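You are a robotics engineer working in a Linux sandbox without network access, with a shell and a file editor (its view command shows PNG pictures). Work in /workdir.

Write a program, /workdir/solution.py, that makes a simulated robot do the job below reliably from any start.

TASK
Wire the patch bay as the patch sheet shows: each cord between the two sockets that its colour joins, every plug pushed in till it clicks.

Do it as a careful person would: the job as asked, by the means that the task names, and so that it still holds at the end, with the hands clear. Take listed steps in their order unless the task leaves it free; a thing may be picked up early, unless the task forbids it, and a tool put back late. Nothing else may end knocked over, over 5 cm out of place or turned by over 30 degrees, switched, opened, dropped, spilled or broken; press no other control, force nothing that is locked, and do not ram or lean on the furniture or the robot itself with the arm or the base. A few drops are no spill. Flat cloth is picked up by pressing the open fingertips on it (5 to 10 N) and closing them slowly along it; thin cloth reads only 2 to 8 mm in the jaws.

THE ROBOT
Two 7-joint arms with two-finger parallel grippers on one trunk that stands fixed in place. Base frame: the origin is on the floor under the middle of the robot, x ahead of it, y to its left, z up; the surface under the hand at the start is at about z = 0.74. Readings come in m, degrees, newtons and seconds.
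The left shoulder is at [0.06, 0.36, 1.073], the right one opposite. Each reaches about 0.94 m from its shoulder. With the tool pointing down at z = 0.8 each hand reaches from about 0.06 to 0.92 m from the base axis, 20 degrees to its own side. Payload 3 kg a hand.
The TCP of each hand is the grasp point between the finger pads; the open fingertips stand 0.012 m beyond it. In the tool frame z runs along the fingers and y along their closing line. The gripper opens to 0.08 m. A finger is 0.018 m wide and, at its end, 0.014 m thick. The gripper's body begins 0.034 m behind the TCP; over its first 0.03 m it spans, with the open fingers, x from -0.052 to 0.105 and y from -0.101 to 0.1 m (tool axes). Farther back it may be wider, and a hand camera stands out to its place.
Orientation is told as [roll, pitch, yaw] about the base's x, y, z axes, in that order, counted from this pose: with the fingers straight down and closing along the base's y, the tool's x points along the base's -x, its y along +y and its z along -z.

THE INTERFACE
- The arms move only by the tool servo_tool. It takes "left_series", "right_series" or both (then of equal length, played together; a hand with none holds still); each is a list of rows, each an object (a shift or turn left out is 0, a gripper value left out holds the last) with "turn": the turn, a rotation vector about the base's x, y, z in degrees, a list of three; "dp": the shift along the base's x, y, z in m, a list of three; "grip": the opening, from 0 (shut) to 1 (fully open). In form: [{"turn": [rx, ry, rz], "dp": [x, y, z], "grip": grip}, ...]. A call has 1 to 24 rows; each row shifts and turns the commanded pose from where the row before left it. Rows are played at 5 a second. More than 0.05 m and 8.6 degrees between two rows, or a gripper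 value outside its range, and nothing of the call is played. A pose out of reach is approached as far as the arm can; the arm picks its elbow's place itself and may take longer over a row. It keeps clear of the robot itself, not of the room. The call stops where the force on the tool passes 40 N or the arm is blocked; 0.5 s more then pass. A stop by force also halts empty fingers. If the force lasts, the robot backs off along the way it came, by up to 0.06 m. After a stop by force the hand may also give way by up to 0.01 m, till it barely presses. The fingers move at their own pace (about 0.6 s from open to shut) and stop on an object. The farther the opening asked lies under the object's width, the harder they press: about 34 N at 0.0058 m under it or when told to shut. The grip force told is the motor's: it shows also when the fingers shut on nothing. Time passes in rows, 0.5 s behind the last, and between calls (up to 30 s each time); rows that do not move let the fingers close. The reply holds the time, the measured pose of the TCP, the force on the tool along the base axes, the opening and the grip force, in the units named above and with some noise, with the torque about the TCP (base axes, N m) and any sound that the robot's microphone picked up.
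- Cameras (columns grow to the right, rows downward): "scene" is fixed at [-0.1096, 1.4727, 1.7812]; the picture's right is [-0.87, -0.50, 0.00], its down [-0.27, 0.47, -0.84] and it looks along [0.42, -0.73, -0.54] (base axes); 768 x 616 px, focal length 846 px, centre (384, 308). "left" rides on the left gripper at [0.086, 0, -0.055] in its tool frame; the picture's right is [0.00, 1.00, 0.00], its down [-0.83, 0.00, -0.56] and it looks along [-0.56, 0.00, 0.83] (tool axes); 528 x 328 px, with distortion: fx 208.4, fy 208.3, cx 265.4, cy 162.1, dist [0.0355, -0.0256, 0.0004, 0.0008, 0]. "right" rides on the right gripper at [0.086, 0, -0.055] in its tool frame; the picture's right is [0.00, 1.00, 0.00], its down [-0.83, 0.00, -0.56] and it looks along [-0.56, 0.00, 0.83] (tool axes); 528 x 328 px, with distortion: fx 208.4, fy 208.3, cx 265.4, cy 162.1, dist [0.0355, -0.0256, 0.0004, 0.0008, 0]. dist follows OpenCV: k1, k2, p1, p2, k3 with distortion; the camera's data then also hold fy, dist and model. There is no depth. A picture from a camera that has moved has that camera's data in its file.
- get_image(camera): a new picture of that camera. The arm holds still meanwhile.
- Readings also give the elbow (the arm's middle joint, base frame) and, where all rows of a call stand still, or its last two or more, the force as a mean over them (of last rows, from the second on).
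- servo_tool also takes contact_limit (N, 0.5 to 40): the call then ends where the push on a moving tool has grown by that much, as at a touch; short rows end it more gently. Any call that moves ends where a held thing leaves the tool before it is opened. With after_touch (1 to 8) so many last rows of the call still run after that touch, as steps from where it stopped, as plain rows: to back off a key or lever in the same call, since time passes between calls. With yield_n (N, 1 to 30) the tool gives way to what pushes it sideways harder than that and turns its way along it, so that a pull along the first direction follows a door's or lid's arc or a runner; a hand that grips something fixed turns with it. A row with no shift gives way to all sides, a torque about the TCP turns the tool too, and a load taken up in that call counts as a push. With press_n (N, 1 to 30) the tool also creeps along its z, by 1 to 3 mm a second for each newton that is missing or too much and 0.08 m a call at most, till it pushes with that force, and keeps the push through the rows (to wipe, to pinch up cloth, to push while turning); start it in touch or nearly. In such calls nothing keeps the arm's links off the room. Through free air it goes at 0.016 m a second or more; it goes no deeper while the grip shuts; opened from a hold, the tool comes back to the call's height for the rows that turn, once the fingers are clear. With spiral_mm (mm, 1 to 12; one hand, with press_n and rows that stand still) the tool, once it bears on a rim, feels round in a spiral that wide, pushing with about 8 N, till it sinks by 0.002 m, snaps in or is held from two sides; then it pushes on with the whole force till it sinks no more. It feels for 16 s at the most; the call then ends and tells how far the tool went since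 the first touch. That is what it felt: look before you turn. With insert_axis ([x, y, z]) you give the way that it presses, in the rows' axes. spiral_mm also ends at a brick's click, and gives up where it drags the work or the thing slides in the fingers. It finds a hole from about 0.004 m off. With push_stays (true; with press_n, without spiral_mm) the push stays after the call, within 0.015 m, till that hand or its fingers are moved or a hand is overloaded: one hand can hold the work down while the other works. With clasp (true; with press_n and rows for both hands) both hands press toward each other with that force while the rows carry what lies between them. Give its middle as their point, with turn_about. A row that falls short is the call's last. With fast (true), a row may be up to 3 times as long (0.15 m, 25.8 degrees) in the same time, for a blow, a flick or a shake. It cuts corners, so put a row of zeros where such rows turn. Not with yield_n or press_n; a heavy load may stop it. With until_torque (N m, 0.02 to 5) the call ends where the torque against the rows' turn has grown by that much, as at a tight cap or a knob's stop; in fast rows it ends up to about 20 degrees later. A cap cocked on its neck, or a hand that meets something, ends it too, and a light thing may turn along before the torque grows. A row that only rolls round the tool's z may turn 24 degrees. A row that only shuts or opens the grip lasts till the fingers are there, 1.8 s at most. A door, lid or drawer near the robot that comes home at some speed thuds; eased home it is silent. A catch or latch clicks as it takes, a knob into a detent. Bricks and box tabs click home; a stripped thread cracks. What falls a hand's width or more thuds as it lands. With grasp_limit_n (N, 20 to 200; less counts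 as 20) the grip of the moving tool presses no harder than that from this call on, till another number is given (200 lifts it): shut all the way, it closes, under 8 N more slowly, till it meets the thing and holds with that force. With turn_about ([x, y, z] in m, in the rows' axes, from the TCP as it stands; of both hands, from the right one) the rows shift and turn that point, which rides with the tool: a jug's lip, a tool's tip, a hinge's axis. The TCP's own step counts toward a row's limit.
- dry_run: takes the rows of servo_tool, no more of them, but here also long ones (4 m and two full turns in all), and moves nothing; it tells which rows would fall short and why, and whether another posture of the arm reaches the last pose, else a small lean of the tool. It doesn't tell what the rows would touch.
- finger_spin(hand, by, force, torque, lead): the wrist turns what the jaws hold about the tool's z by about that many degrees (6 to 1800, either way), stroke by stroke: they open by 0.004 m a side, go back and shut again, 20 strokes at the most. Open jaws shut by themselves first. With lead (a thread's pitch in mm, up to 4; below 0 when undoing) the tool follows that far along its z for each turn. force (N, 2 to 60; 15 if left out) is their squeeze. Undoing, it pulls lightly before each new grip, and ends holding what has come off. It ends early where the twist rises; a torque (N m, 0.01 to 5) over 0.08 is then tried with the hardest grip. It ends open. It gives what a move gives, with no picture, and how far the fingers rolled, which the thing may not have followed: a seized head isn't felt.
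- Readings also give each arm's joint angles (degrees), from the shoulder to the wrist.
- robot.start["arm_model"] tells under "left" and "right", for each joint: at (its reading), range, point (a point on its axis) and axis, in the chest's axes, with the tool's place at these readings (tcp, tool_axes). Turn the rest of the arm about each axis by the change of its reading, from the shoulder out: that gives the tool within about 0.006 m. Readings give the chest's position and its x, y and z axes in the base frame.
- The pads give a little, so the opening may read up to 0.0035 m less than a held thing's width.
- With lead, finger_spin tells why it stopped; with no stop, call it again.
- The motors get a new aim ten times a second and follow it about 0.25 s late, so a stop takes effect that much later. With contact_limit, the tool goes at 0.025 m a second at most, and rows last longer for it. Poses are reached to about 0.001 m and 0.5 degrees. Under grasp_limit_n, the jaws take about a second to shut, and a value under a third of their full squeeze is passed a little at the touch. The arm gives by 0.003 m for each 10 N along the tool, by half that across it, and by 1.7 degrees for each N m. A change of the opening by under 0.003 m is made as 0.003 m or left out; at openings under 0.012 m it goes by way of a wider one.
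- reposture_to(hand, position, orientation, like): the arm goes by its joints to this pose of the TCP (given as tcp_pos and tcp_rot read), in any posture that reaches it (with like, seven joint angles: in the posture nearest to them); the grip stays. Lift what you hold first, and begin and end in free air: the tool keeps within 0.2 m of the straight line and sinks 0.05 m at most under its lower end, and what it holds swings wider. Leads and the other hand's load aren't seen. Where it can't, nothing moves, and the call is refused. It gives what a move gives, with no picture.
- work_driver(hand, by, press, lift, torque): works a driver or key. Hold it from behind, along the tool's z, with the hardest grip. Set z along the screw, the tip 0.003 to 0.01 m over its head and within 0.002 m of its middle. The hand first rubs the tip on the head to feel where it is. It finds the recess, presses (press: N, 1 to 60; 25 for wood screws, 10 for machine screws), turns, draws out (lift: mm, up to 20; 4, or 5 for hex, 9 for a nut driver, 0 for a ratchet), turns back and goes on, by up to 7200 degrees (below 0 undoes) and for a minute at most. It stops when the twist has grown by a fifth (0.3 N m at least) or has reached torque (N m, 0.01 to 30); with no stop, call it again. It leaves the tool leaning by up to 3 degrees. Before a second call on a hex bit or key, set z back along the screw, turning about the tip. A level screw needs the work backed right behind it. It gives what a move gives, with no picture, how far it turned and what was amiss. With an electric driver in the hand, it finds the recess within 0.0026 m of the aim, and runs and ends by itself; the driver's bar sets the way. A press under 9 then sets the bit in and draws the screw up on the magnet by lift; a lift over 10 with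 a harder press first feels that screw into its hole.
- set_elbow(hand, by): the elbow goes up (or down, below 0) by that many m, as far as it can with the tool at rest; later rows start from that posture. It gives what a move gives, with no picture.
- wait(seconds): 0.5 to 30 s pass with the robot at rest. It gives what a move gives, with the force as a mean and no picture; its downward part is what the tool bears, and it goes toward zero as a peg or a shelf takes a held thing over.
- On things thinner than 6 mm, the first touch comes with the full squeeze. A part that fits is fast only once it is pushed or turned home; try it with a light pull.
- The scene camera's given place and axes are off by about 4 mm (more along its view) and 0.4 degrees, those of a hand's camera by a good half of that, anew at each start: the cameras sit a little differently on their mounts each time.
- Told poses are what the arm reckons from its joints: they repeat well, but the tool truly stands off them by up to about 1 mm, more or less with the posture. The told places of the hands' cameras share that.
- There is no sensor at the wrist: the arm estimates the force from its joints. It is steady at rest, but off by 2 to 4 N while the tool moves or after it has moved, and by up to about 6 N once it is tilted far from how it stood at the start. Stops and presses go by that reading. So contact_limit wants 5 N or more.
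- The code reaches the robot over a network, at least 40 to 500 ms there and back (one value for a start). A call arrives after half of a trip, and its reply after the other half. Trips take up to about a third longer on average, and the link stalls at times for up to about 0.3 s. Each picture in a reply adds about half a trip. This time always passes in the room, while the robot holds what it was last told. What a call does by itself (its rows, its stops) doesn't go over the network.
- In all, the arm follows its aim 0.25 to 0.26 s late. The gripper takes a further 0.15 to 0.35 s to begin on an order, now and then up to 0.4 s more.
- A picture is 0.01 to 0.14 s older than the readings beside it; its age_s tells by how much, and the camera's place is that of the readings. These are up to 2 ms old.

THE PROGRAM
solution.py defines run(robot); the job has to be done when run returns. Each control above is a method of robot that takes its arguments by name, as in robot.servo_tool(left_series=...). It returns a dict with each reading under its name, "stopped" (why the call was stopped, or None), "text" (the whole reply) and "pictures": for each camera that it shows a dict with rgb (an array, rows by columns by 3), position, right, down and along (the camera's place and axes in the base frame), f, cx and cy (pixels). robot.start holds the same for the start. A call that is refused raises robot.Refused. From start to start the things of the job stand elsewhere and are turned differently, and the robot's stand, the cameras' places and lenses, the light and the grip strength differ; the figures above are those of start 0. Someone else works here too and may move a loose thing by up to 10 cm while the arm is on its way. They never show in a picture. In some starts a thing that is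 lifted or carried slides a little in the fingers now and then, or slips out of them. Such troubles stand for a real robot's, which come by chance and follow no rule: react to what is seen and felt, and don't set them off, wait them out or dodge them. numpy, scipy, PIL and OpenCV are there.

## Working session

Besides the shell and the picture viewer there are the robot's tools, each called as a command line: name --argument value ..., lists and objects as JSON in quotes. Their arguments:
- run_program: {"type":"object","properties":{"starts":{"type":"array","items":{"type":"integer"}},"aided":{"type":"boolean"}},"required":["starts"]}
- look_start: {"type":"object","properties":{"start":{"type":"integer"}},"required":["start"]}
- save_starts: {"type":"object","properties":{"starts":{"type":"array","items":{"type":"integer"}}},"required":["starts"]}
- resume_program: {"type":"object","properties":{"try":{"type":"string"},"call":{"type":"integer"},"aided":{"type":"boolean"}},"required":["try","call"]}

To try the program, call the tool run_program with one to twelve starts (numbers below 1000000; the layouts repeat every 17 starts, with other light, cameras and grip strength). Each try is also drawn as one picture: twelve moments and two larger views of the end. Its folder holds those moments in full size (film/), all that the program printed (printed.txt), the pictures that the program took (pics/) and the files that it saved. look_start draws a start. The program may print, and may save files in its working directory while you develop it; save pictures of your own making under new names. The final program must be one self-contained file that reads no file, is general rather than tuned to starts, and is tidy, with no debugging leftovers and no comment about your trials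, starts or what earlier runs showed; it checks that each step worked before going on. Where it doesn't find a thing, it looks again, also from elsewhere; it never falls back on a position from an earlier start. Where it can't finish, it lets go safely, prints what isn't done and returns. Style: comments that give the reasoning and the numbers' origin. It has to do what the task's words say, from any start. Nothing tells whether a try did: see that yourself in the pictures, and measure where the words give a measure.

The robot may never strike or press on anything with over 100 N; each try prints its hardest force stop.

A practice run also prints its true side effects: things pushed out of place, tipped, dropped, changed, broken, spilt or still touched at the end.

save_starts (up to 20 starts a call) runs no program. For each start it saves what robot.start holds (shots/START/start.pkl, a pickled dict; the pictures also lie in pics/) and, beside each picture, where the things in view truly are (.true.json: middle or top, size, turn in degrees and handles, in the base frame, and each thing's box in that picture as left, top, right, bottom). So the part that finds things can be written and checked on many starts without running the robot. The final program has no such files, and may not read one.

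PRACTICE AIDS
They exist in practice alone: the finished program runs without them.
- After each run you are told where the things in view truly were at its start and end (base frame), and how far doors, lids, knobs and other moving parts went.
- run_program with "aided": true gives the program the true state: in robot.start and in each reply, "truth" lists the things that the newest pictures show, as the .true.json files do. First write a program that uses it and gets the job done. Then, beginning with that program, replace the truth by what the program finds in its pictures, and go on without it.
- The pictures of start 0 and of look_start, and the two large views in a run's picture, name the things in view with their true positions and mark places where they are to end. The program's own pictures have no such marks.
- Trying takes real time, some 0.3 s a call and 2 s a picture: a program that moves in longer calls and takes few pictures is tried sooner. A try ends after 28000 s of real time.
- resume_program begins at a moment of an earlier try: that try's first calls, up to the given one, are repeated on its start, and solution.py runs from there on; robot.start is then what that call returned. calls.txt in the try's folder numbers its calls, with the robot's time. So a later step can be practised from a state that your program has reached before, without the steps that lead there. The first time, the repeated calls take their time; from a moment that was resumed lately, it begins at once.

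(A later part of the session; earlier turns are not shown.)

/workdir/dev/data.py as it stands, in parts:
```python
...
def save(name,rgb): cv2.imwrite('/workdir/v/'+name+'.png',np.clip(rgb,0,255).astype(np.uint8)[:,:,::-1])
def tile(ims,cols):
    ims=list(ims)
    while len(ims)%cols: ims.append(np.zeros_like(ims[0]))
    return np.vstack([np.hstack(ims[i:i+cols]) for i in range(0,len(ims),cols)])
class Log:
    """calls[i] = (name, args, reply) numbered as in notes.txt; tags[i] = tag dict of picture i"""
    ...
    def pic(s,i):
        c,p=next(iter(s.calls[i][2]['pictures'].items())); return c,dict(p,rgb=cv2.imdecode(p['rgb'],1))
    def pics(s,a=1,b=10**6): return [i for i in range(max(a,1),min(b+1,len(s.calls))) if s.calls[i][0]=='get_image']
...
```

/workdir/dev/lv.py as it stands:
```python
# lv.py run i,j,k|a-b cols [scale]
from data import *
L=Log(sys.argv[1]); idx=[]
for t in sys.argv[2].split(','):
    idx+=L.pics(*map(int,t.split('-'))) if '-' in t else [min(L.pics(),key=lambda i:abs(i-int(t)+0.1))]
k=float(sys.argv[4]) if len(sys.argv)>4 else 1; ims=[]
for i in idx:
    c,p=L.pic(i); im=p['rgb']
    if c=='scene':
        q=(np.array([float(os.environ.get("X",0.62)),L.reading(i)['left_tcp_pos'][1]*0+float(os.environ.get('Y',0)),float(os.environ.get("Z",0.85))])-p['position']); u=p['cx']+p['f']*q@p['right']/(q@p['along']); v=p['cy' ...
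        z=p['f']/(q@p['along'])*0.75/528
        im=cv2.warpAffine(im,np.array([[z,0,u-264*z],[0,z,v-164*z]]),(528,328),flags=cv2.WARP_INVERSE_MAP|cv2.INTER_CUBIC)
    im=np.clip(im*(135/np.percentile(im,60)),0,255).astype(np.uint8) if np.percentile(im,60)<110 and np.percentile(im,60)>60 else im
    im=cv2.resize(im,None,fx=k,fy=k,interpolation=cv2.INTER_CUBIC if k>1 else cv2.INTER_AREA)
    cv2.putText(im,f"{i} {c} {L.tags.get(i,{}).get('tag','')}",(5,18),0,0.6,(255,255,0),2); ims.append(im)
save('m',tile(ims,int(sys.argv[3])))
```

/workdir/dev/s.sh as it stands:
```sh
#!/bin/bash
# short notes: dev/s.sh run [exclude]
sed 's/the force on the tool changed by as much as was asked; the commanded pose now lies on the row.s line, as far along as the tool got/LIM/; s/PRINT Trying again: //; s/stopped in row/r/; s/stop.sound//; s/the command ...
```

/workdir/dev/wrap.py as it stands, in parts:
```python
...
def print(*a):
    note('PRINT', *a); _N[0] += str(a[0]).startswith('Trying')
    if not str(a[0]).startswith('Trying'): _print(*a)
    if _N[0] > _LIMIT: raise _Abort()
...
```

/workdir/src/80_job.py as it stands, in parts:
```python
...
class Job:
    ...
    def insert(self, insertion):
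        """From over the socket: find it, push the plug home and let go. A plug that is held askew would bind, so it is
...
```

View /workdir/v/m47.png

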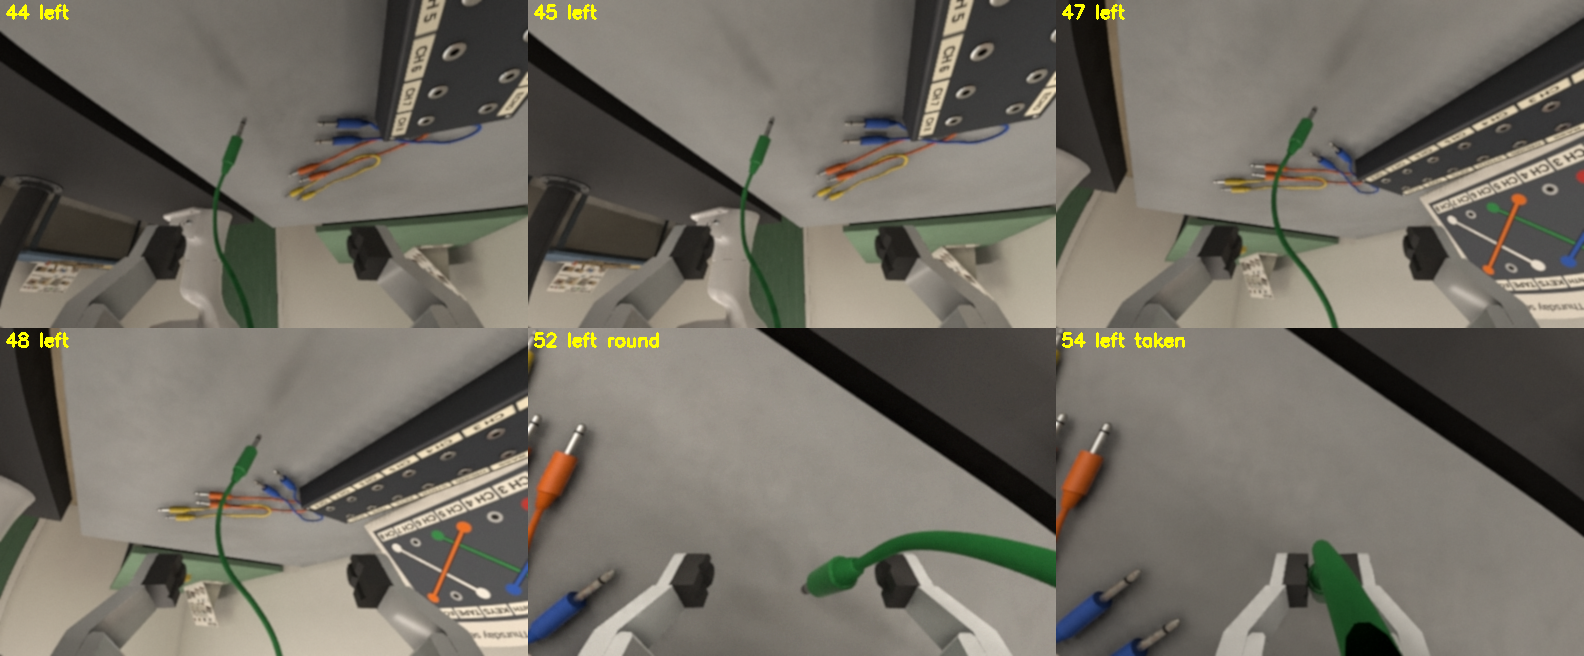

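```bash
cd /workdir && python - <<'E'
import cv2,numpy as np
fs=['runs/021_start47/film/03_107s.png','runs/021_start47/film/07_376s.png','runs/021_start47/film/11_912s.png']
ims=[cv2.imread(f) for f in fs]; print(ims[0].shape)
cv2.imwrite('v/m.png',np.hstack([cv2.resize(i,None,fx=.7,fy=.7) for i in ims]))
E
```

```text
(400, 640, 3)
```

```bash
cd /workdir && python - <<'E'
import cv2,numpy as np
fs=['runs/021_start47/film/03_107s.png','runs/021_start47/film/07_376s.png','runs/021_start47/film/11_912s.png']
ims=[cv2.imread(f) for f in fs]
cv2.imwrite('v/m.png',np.hstack([cv2.resize(i[20:260,200:440],None,fx=2.2,fy=2.2,interpolation=cv2.INTER_CUBIC) for i in ims]))
E
```

```text
(no output)
```

View /workdir/runs/021_start47/film.png

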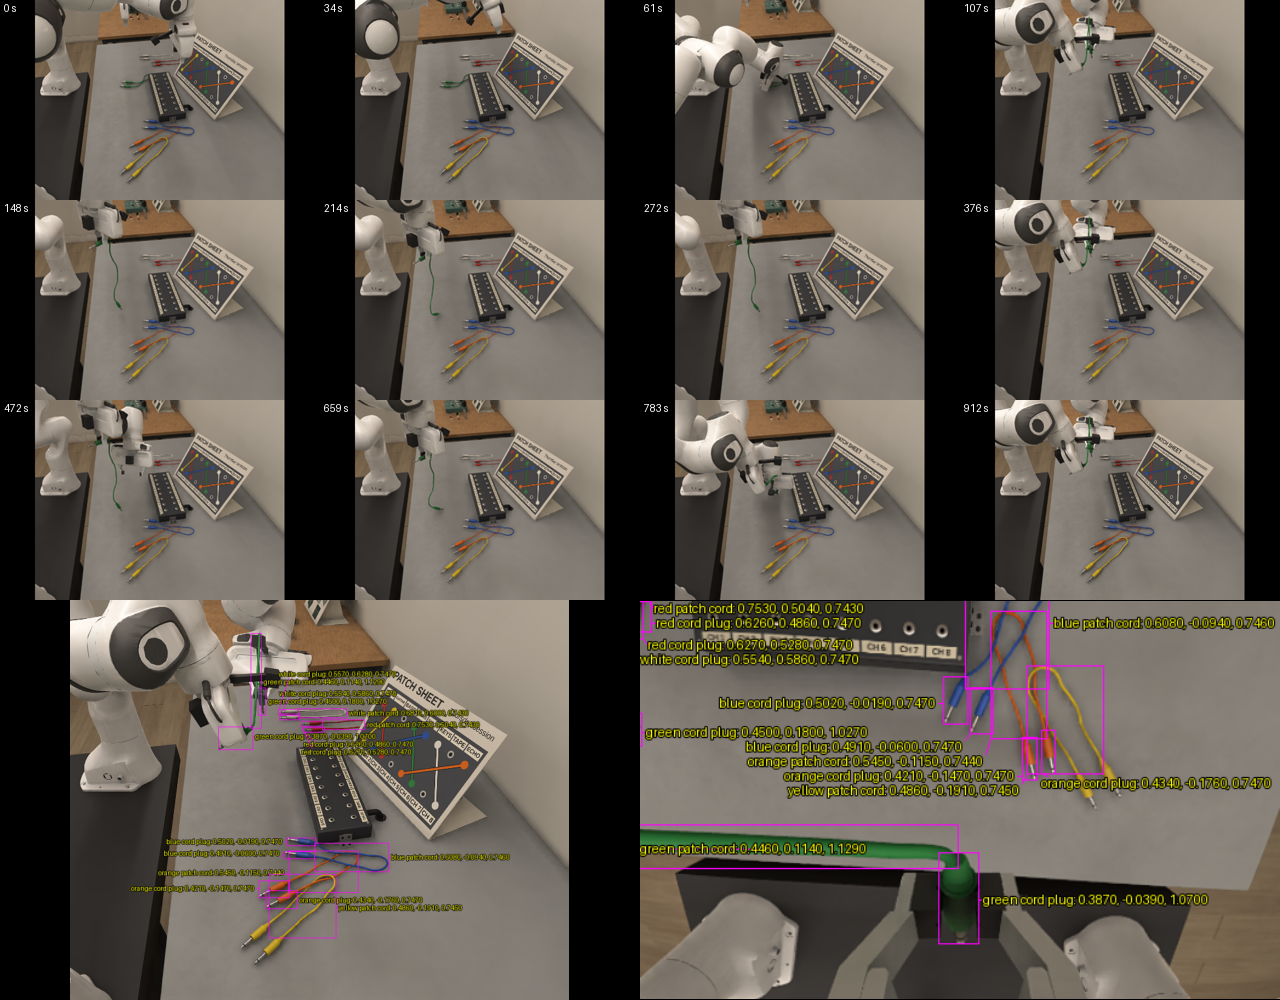

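```bash
cd /workdir && W=120 dev/s.sh 021_start41 | grep -B3 -A3 "^#278"; W=120 dev/s.sh 021_start50 | grep -B3 -A4 "^#180"; python - <<'E'
import sys,re,glob; sys.path.insert(0,'dev')
rows=[]
for f in sorted(glob.glob('runs/02[01]_start*/notes.txt')):
    t=open(f).read().split('\n')
    for i,l in enumerate(t):
        m=re.match(r'#(\d+) t\d+ take (\w+) \[(.*?)\] (\S+) (\S+) (\S+)',l)
        if m:
            y,p,r=map(float,m[3].split()); sd=1 if m[2]=='left' else -1
            if sd*y>0:
                nxt=next((x for x in t[i+1:] if re.search('plan|PRINT',x)),'')
                out='ok' if 'plan' in nxt else 'TAUT' if 'force' in nxt else 'miss' if 'missed' in nxt else 'slip' if 'left the tool' in nxt or 'slipped' in nxt else nxt[-30:]
                if '021_start47' in f and int(m[1])>100: continue
                rows.append((p,sd*y,sd*r,m[4],float(m[5]),out,f[7:8]+f[14:16]+'#'+m[1]))
for r in sorted(rows)[:28]: print(*r)
print(len(rows),[r for r in sorted(rows)[28:] if r[5]!='ok'])
E
```

```text
#244 t610 push 0 -0.0016 (-1.4, -0.7, 5.6) r 19 (left hand): LIM snap
#253 t635 pick yellow (0.769, 0.759) [0.410 -0.219 0.747] right [175.6 -24.0 0] -66 0.028 2.64 False
#271 t670 take left [79.7 57.6 5.3] -66 0.018 2.58
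#278 t695    r 14 (left hand): LIM None
#278 t695 short right [0.396 -0.064 1.1 183.2 18.3 -0.300] [0.400 -0.075 1.1 180.0 20.0 0] [32.7 -25.0 11.2 146.9 -9.8 4
#279 t700    r 6 (right hand): LIM None
#279 t700 short right [0.400 -0.063 0.994 182.0 20.1 -0.900] [0.400 -0.075 0.930 180.0 20.0 0] [28.6 -16.2 14.5 153.4 -1
#284 t719    None thud
#130 t340 pick blue (0.815, 0.794) [0.496 -0.122 0.747] right [15.7 20.0 -0] 70 0.028 8.1 False
#147 t375 take left [-188.7 70.2 -24.6] -66 0.021 4.67
#173 t450 take right [-87.5 33.6 -15.7] -66 0.018 7.2
#180 t477    r 12 (left hand): LIM None
#180 t477 short left [0.446 0.114 1.1 -183.4 18.3 0.100] [0.449 0.125 1.1 -180.0 20.0 0] [26.5 -23.7 7.9 146.1 -9.1 41.9
#181 t482    r 6 (left hand): LIM None
#181 t482 short left [0.449 0.112 0.997 -182.3 20.0 0.100] [0.449 0.125 0.930 -180.0 20.0 0] [22.9 -14.9 10.8 152.4 -17.
#186 t503    None thud
#200 t533 take right [-92.0 52.7 -36.7] -66 0.025 3.86
33.6 87.5 15.7 -66 0.0182 TAUT 150#173
34.3 79.9 24.8 -66 0.0196 ok 033#135
34.5 49.2 2.4 -66 0.00571 miss 142#145
35.9 74.6 36.3 -66 0.0225 slip 035#112
36.5 97.4 48.7 -58 0.018 slip 144#587
37.0 87.2 15.1 -66 0.0198 ok 032#187
38.0 39.0 8.6 -66 0.0133 miss 151#49
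38.0 41.0 11.2 -66 0.0109 miss 034#50
40.2 40.2 30.4 -66 0.0168 ok 148#156
40.5 38.0 7.6 -66 0.017 miss 040#114
45.0 45.3 14.9 -66 0.0215 TAUT 030#49
45.6 64.6 40.7 -66 0.0192 ok 154#92
46.7 42.8 12.0 -66 0.0161 TAUT 147#48
49.4 51.9 6.7 -66 0.0188 slip 147#99
49.6 93.3 21.4 -66 0.0189 ok 151#175
49.6 95.3 23.6 -66 0.0204 ok 034#166
50.0 51.5 6.2 -66 0.0162 TAUT 147#73
52.7 92.0 36.7 -66 0.0256 ok 150#200
54.1 81.3 7.2 -66 0.0224 ok 143#220
56.4 98.3 27.6 -58 0.0223 ok 149#73
57.6 79.7 5.3 -66 0.0184 TAUT 141#271
57.7 91.9 19.9 -58 0.0207 ok 150#83
59.1 93.4 20.6 -66 0.0187 ok 141#75
59.8 85.5 11.8 -66 0.0193 ok 144#135
61.9 92.0 18.7 -66 0.02 slip 039#247
64.1 98.8 26.2 -66 0.0198 ok 154#231
64.9 95.0 5.5 -66 0.0182 ok 145#239
65.1 99.4 10.3 -66 0.0191 ok 143#51
94 [(66.2, 66.2, 6.8, '-66', 0.0157, 'slip', '037#329'), (66.7, 79.9, 5.4, '-66', 0.0157, 'slip', '031#292'), (66.9, 81.7, 7.3, '-66', 0.0146, 'slip', '149#351')]
```

```bash
cd /workdir && cat > dev/tk.py <<'E'
"""taken pictures: python dev/tk.py tag 021_start41:271 ..."""
from data import *
ims=[]
for a in sys.argv[2:]:
    run,i=a.split(':'); L=Log(run); j=min(k for k,t in L.tags.items() if k>int(i) and t['tag']==sys.argv[1]); im=cv2.resize(L.pic(j)[1]['rgb'],None,fx=.6,fy=.6,interpolation=cv2.INTER_AREA)
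    cv2.putText(im,a[2:3]+a[9:]+' '+L.pic(j)[0],(5,16),0,0.55,(255,255,0),2); ims.append(im)
save('m',tile(ims,5))
E
python dev/tk.py taken 021_start50:173 021_start47:73 021_start41:271 020_start35:112 021_start44:587 020_start33:135 020_start32:187 021_start48:156 021_start54:92 021_start51:175 020_start34:166 021_start50:200 021_start43:220 021_start49:73 021_start41:75 021_start44:135 021_start45:239 021_start44:49 021_start48:234 021_start48:294
```

```text
(no output)
```

View /workdir/v/m.png

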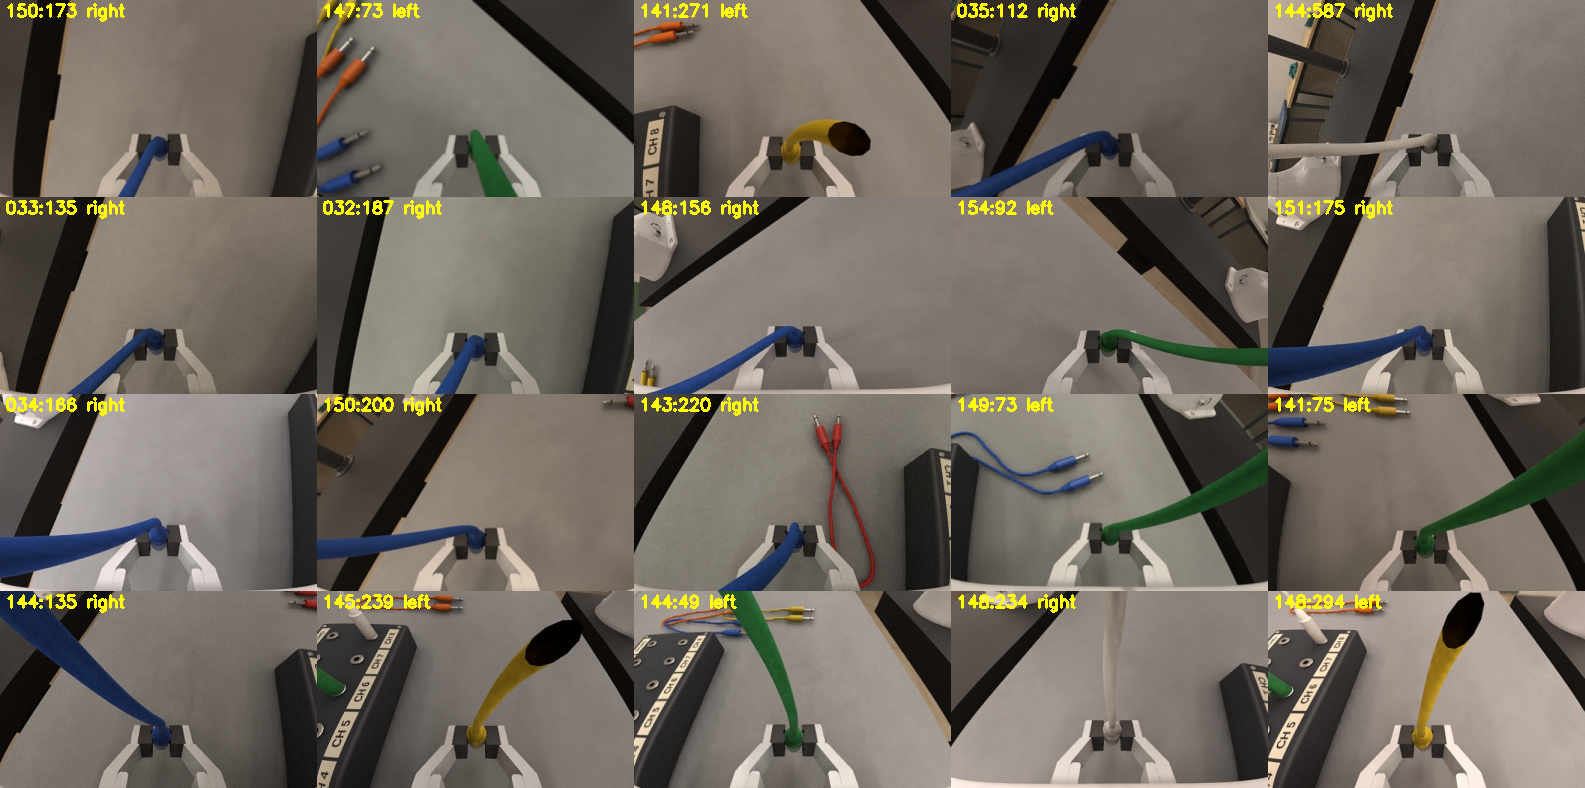

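```bash
cd /workdir && W=130 dev/s.sh 021_start44 'zzz' | sed -n '/^#226/,/^#257 t631 the/p'; W=130 dev/s.sh 021_start44 'zzz' | sed -n '/^#315/,/^#346 t854 the/p'; echo; W=130 dev/s.sh 021_start49 'close|hanging \(' | sed -n '/plan blue/,/^#300/p' | head -60; echo;  W=130 dev/s.sh 021_start42 'close|hanging \(' | sed -n '/plan orange/,/^#502 t1368 the/p'
```

```text
#226 t579 plan white (1, 7) left -165 -65.9 False 0.868
#231 t585 peck [-0.200 -0.200 -11.2] 0.995 [0 0 0]
#232 t586 ease [-0.100 -0.200 -15.1]
#235 t592 grip 0.013
#237 t596 push 0 0.0028 (-3.1, 2.1, 5.3) r 19 (left hand): LIM 
#240 t600 grip 0.013
#242 t604 push 1 0.0058 (-2.2, 2.8, 3.8) r 15 (left hand): LIM 
#245 t608 grip 0.013
#247 t616 press 30 r 2 (left hand): it sank and bears again, or is held from two sides;  [0 -0 -0 -0.700 -0.500 -1.1] None
#250 t620 grip 0.013
#252 t623 push 3 0.0088 (-1.8, 2, 3.6) r 15 (left hand): LIM 
#255 t627 grip 0.013
#257 t631 push 4 0.0068 (-2, 2.5, 6.3) r 15 (left hand): LIM 
#257 t631 the white plug did not click.
#315 t796 plan white (1, 7) left -165 -66 False 0.867
#320 t802 peck [-0.300 -0.400 -13.7] 1 [-0.500 0 0]
#321 t803 ease [-0.500 0.100 -14.7]
#324 t809 grip 0.013
#326 t814 push 0 -018 (-4.9, 4.4, 2.4) r 19 (left hand): LIM 
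#329 t817 grip 0.013
#331 t821 push 1 0.0068 (-0.7, 0, 1.7) r 15 (left hand): LIM 
#334 t825 grip 0.013
#336 t838 press 30 r 2 (left hand): it sank and bears again, or is held from two sides;  [-0.001 -0 -0 0.200 1.4 -0.900] None
#339 t842 grip 0.013
#341 t846 push 3 0.0098 (-1.5, 1.1, 5.2) r 15 (left hand): LIM 
#344 t850 grip 0.013
#346 t854 push 4 0.0068 (-1.9, 0.7, 4.7) r 15 (left hand): LIM 
#346 t854 the white plug did not click.

#163 t406 plan blue (0, 4) right -60 -58 False 1.43
#167 t411 peck [0.200 -0.200 -17.3] 1 [0 0 0]
#168 t415 push 0 0.0022 (-1.2, -1.8, 5.2) r 18 (right hand): LIM thud
#171 t420 grip 0.013
#173 t423 push 1 0.0082 (0.5, 0.5, 4.3) r 12 (right hand): LIM thud
#176 t427 grip 0.013
#178 t434 press 30 r 2 (right hand): it sank and bears again, or is held from two sides;  [0.001 0.001 -0 -0.300 0 -1.1] None
#181 t438 grip 0.013
#183 t441 push 3 0.0082 (-0.5, -0.7, 3) r 13 (right hand): LIM thud
#186 t444 grip 0.013
#188 t448 push 4 0.0082 (-0.4, 0.2, 1.5) r 13 (right hand): LIM thud
#188 t448 the blue plug did not click.
#208 t515 take right [-58.2 82.6 17.5] -58 0.021 3.16
#214 t530 grip 0.013
#219 t565 plan blue (0, 4) right -60 -58 False 1.43
#223 t569 peck [0.400 0.300 -1.5] 0.106 [-0.500 0 -0.500]
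#225 t572 peck [-0.300 -0.100 -1.4] 0.047 [2.0 0 -1.0]
#227 t576 peck [2.4 -0.200 -18.3] 1 [2.5 0 -1.0]
#230 t582 grip 0.013
#232 t586 push 0 02 (0, -0.3, 1.8) r 17 (right hand): LIM thud
#235 t590 grip 0.013
#237 t593 push 1 0.0082 (-0.9, 0, 3.8) r 13 (right hand): LIM thud
#240 t597 grip 0.013
#242 t606 press 30 r 2 (right hand): it sank and bears again, or is held from two sides;  [0 -0.001 -0 -0 0.900 -0.100] None
#245 t609 grip 0.013
#247 t612 push 3 0.0082 (-0.6, -0.7, 1.9) r 12 (right hand): LIM thud
#250 t616 grip 0.013
#252 t619 push 4 0.0092 (0.5, -1.2, 2) r 13 (right hand): LIM thud
#252 t619 the blue plug did not click.
#272 t686 take right [-55.6 84.1 20.0] -58 0.021 3.36
#278 t701 grip 0.013
#283 t736 plan blue (0, 4) right -60 -58 False 1.43
#287 t740 peck [0.600 0.400 0.600] 0.036 [-1.5 0 1.0]
#290 t744 peck [-1.0 0.200 3.4] 0.044 [0.500 0 4.0]
#293 t748 peck [-0.200 0 -14.2] 1 [0.500 0 4.0]
#296 t754 grip 0.013
#298 t758 push 0 -0.0038 (-6.6, -2.9, 22.1) None thudsnap
#304 t786 plan blue (1, 1) left -165 -74 False 1.85
#308 t789 peck [0.500 -0 -0.600] 0.052 [-1.5 0 0]
#310 t792 peck [-1.6 0.300 -0.700] 0.0035 [3.0 0 -0.500]
#312 t795 peck [3.0 0 -3.6] 0.418 [3.0 0 0]
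#314 t798 peck [2.9 -0.100 -3.7] 0.268 [-8.0 0 -1.0]
#316 t802 peck [-7.4 -0.400 -9.4] 1 [-7.5 0 -1.0]
#317 t804    r 5 (left hand): LIM None
#317 t804 ease [-6.5 -0.200 -11.7]
#318 t810 press 10 r 2 (left hand): it sank and bears again, or is held from two sides;  [-0.001 0 -0.005 1.3 -0 1.5] None
#321 t815 grip 0.013
#323 t820 push 0 02 (-1.2, 0.5, 1.3) r 18 (left hand): LIM thudsnap
#332 t843 pick white (0.881, 0.855) [0.399 0.508 0.747] left [-164.0 -24.0 0] -66 0.028 3.33 False
#338 t856 grip 0.013
#351 t881 take right [-81.7 66.9 -7.3] -66 0.014 3.24
#357 t894 grip 0.013
#359 t908 the white plug slipped out of the right hand.
#360 t913    None thud
#373 t938 take right [-88.1 73.3 2.0] -66 0.025 2.55
#379 t950 grip 0.013
#384 t985 plan white (0, 5) right -67.5 -66 True 2.08
#388 t990 peck [-0.200 0.100 -13.6] 1 [0 0 0]
#389 t992 ease [0.200 -0.100 -17.0]
#392 t996 grip 0.013

#455 t1258 plan orange (0, 7) right -67.5 -66 False 0.262
#459 t1264 peck [-0.300 -0.400 -12.5] 0.999 [0 0 0]
#460 t1265 ease [0.100 0.200 -16.2]
#463 t1272 grip 0.013
#465 t1277 push 0 -048 (1.1, 0.5, 5) r 19 (right hand): LIM snap
#472 t1307 plan orange (1, 4) left -188 -74 False 1.83
#476 t1313 peck [0.200 -0.200 -11.8] 0.998 [0 0 0]
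#477 t1315 ease [-0.400 0.100 -17.0]
#480 t1321 grip 0.013
#482 t1326 push 0 -063 (3.1, -1.2, 2.2) r 19 (left hand): LIM 
#485 t1331 grip 0.013
#487 t1336 push 1 -0.0016 (3.6, 3.9, 25.6) None 
#490 t1341 grip 0.013
#492 t1350 press 30 r 2 (left hand): it sank and bears again, or is held from two sides;  [0.001 -0 -0 0.700 0.400 0.500] None
#495 t1354 grip 0.013
#497 t1358 push 3 0.0074 (3.5, -0.3, 0.6) r 16 (left hand): LIM 
#500 t1362 grip 0.013
#502 t1368 push 4 -0.0036 (1.3, 3, 23.2) None 
#502 t1368 the orange plug did not click.
#545 t1502 plan orange (0, 7) right -67.5 -46 False 0.244
#549 t1508 peck [0.500 0 -17.1] 1 [0.500 0 0]
#556 t1542 plan orange (1, 4) left -188 -74 False 1.83
#560 t1546 peck [-0.200 1.0 3.8] 0.015 [1.5 0 4.0]
#564 t1552 peck [0.900 0.500 3.6] 0.0054 [-2.5 0 4.0]
#568 t1558 peck [-2.9 0 3.0] 1.95e-06 [-4.5 0 3.5]
#572 t1564 peck [-4.3 0.500 -0.900] 0.981 [-4.5 0.500 3.5]
#573 t1566    r 5 (left hand): LIM None
#573 t1566 ease [-4.0 0.300 -0.900]
#574 t1578 press 10 r 2 (left hand): it sank and bears again, or is held from two sides;  [-0.005 0.002 -0.019 4.4 -0.500 4.6] Non
#577 t1583 grip 0.013
#579 t1588 push 0 0.0014 (4.6, -0.7, -0.2) r 19 (left hand): LIM 
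#582 t1592 grip 0.013
#584 t1597 push 1 0.0054 (2.9, 1.4, -0.2) r 16 (left hand): LIM snap
#599 t1637 examine False () ()
#601 t1642 PRINT All cords are wired.
#601 t1642 real 3195 s
```

```bash
cd /workdir && python dev/lv.py 021_start44 226-257,315-346 4 0.75
```

```text
(no output)
```

View /workdir/v/m.png

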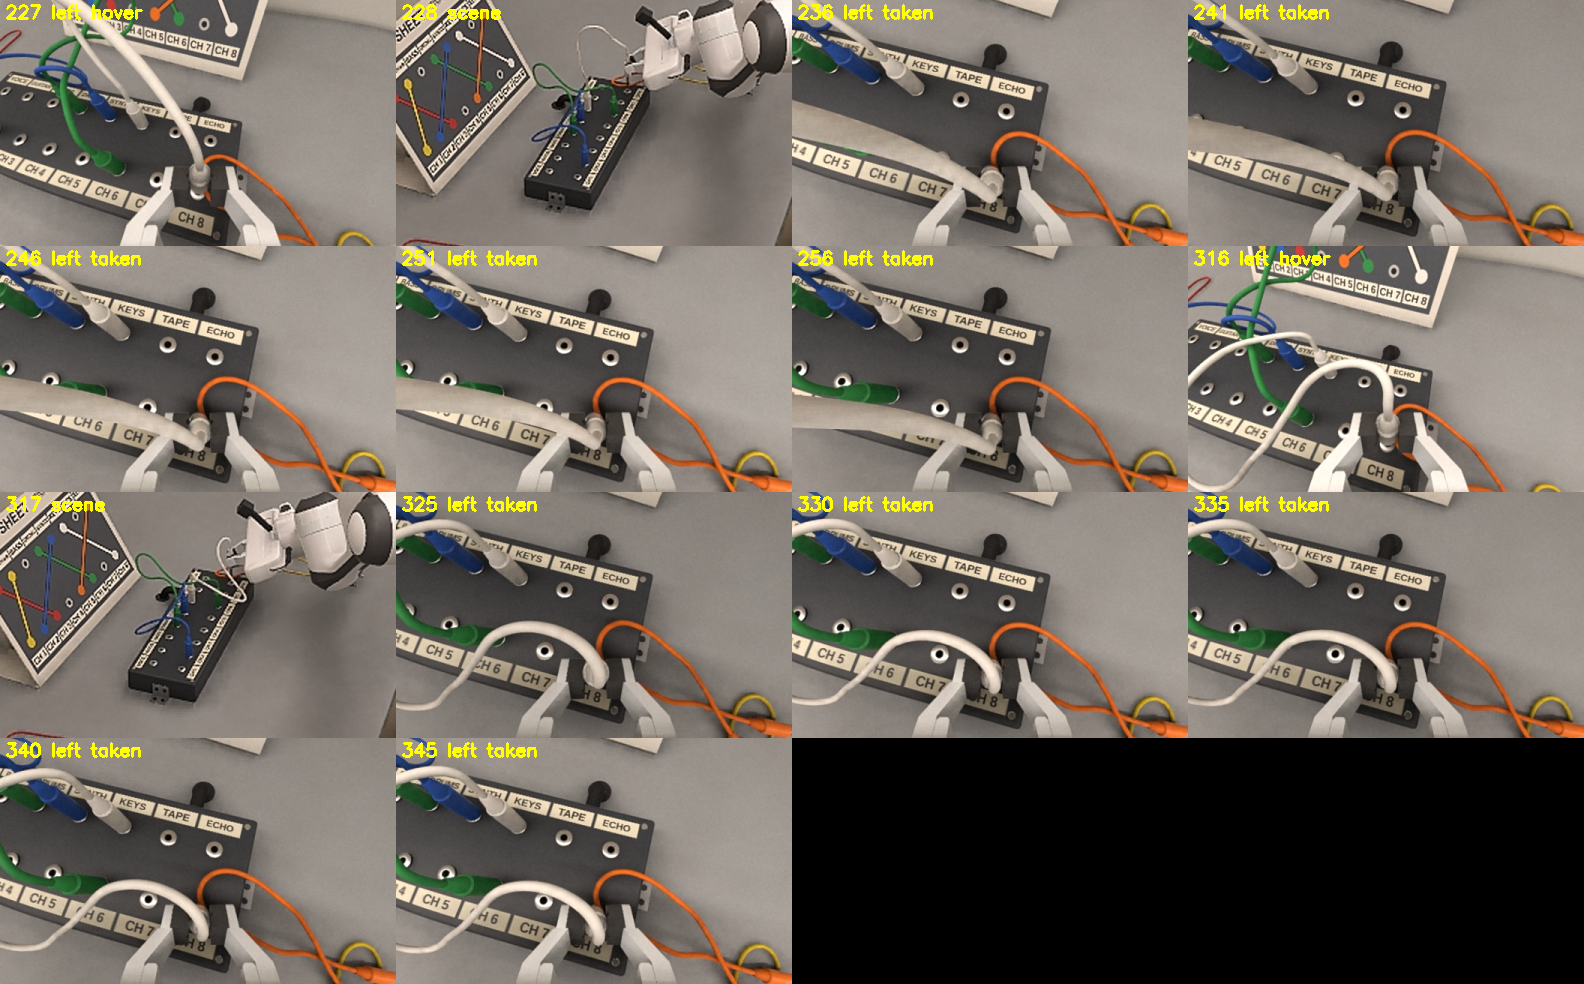

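```bash
cd /workdir && python dev/lv.py 021_start49 164,172,177,220,231,246,284,297 4 0.75; cp v/m.png v/m1.png; python dev/lv.py 021_start42 473,481,486,491,496,501,557,578 4 0.75; python - <<'E'
import cv2,numpy as np
cv2.imwrite('v/m.png',np.vstack([cv2.imread('v/m1.png'),cv2.imread('v/m.png')]))
E
```

```text
(no output)
```

View /workdir/v/m.png

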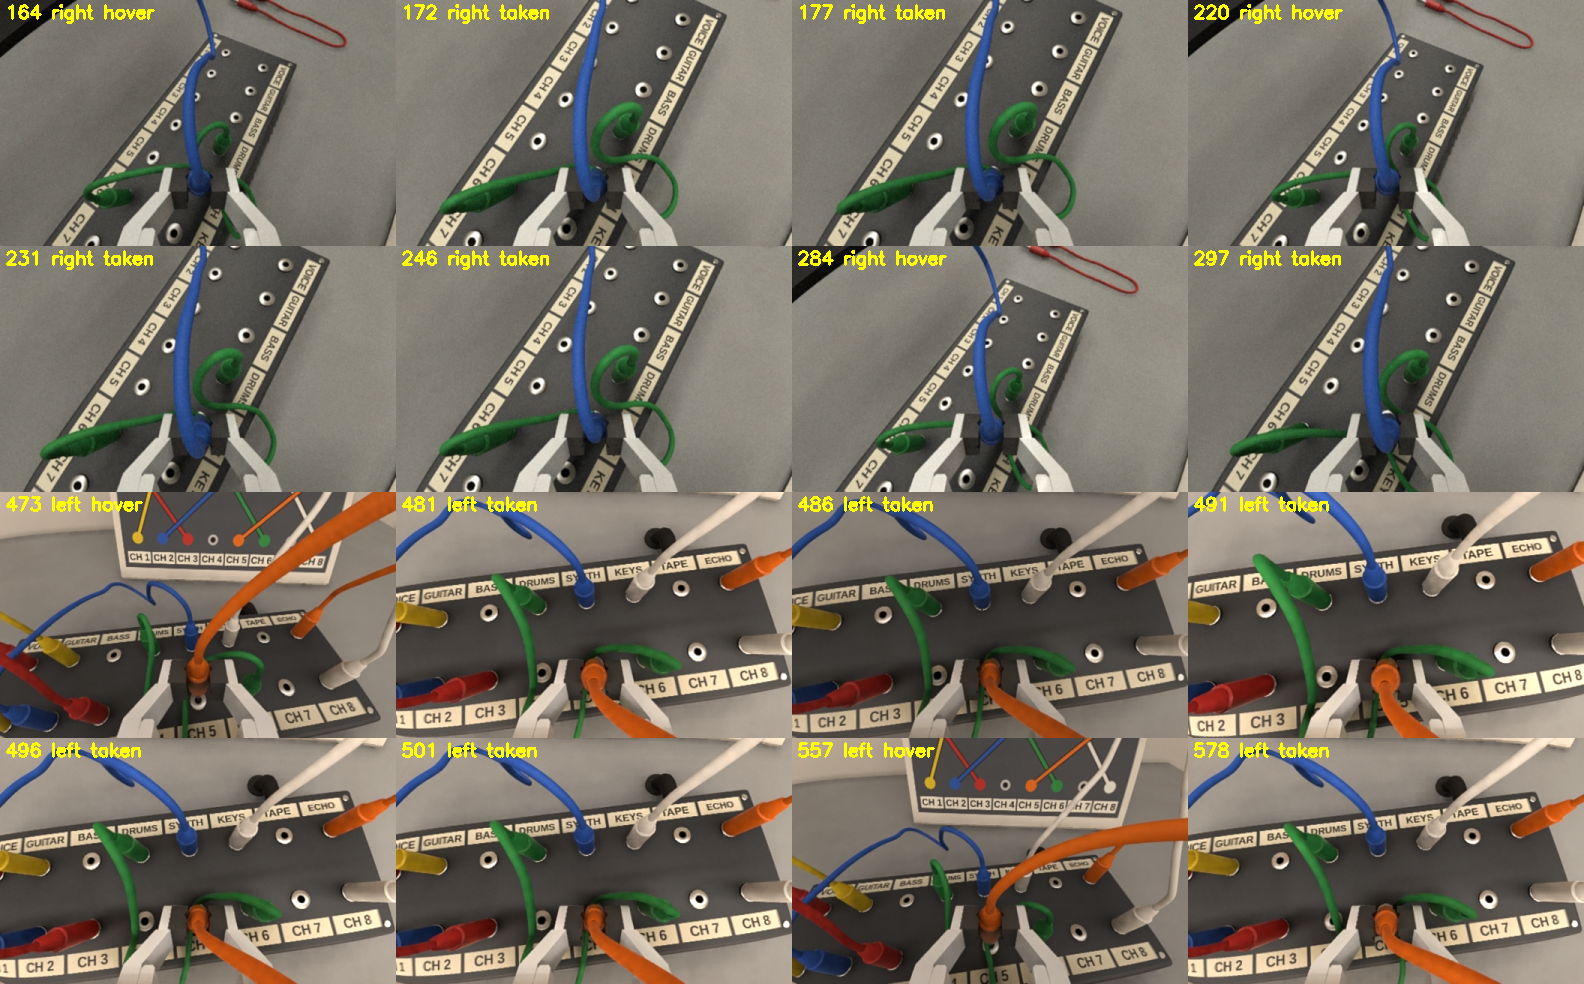

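```bash
cd /workdir && X=0.6 Y=0.05 python dev/lv.py 021_start48 29,31,36,43,46,68,84,92,95,339,341,344 4 0.75
```

```text
(no output)
```

View /workdir/v/m.png

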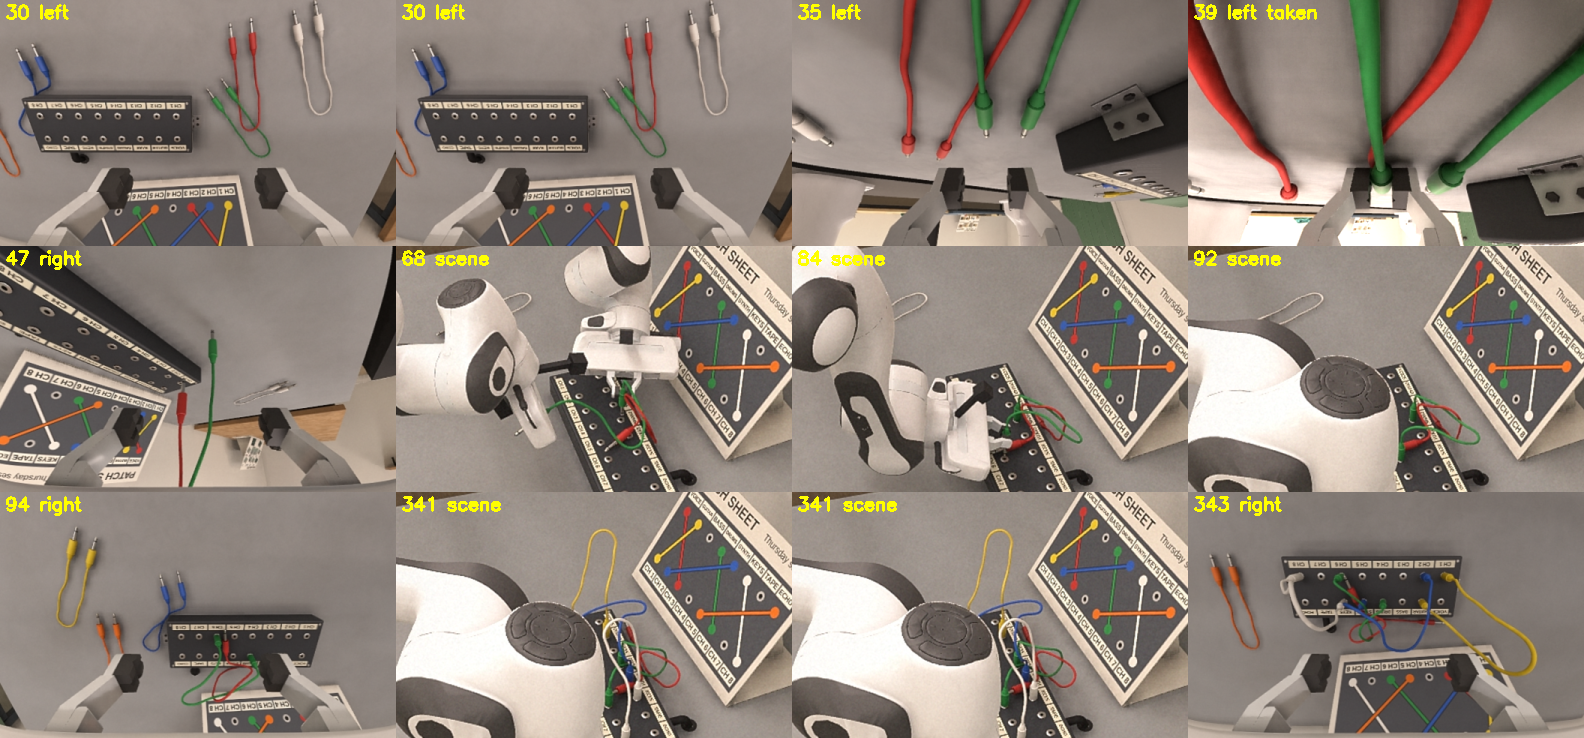

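```bash
cd /workdir && python - <<'E'
import re,subprocess
L=[]
for s,ns in ((44,(390,406,460,478,517,533,609)),(41,(423,441,484,517)),(43,(204,468,527,543)),(50,(49,464)),(48,(113,))):
    t=open(f'runs/021_start{s}/notes.txt').read().split('\n')
    for n in ns:
        print(s,n,[re.sub(r'(\.\d\d)\d+',r'\1',l.split('hanging',1)[1])[:75] for l in t if l.startswith(f'#{n} ') and 'hanging (' in l])
        L.append((s,n))
import sys; sys.path.insert(0,'dev')
from data import *
ims=[]
for s,n in L:
    g=Log(f'021_start{s}'); i=g.pics(n-6,n)[-1]; im=cv2.resize(g.pic(i)[1]['rgb'],None,fx=.6,fy=.6,interpolation=cv2.INTER_AREA); cv2.putText(im,f'{s}:{n}',(5,16),0,0.55,(255,255,0),2); ims.append(im)
save('m',tile(ims,5))
E
```

```text
44 390 [' (([36.6 26.9 5.3], [0.19 -0.63 -0.74], 0.48))', ' (([36.7 25.9 5.6], [0.21 -0.62 -0.75], 0.43))']
44 406 [' (([16.2 65.8 1.3], [0.19 -0.69 -0.69], 0.50))', ' (([13.7 53.5 8.9], [0.23 -0.39 -0.88], 0.40))']
44 460 [' (([-72.3 -84.6 -23.8], [-0.00 0.47 -0.87], 0.00))', ' (([-62.1 57.8 49.7], [0.34 0.47 -0.81], 0.21))']
44 478 [' (([-56.2 -49.7 -33.5], [-0.51 -0.60 -0.60], 0.02))', ' (([-81.9 -80.0 -24.0], [0.35 0.29 -0.88], 0.01))']
44 517 [' (([-6.4 9.2 19.5], [-0.04 0.70 -0.70], 0.38))', ' (([6.3 49.4 30.4], [-0.32 -0.34 -0.88], 0.34))']
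44 533 [' (([-30.2 -3.9 13.0], [0.37 0.09 -0.92], 0.37))', ' (([-44.7 -29.3 29.4], [0.54 0.24 -0.80], 0.76))']
44 609 [' (([-59.2 -23.6 36.9], [-0.45 0.10 -0.88], 0.47))', ' (([-60.6 -30.6 41.5], [-0.33 0.31 -0.88], 0.34))']
41 423 [' (([6.6 -38.7 -0.14], [-0.01 -0.04 -0.99], 0.81))', ' (([1.2 -36.5 -1.0], [-0.03 -0.04 -0.99], 0.75))']
41 441 [' (([-24.7 -22.3 -3.4], [-0.04 0.02 -0.99], 0.79))', ' (([-23.0 -15.3 1.0], [-0.04 0.01 -0.99], 0.82))']
41 484 [' ()', ' ()']
41 517 [' ()', ' (([-5.0 -11.7 -5.2], [0.24 -0.04 -0.96], 0.79))']
43 204 [' (([-9.7 -0.56 -8.0], [-0.19 -0.09 -0.97], 0.70))', ' (([-37.5 -10.8 -4.9], [-0.27 -0.11 -0.95], 0.78))']
43 468 [' ()', ' ()']
43 527 [' ()', ' ()']
43 543 [' ()', ' ()']
50 49 [' (([4.2 -12.5 -13.4], [0.15 -0.12 -0.98], 0.47))', ' (([-14.8 11.9 -0.08], [0.11 -0.28 -0.95], 0.38))']
50 464 [' (([6.7 2.4 -8.8], [0.04 -0.00 -0.99], 0.71))', ' (([8.3 0.05 -12.3], [0.04 0.00 -0.99], 0.73))']
48 113 [' (([34.8 -32.3 -3.1], [-0.07 0.37 -0.92], 0.58))', ' (([33.0 -50.4 -5.3], [-0.09 0.19 -0.97], 0.32))']
```

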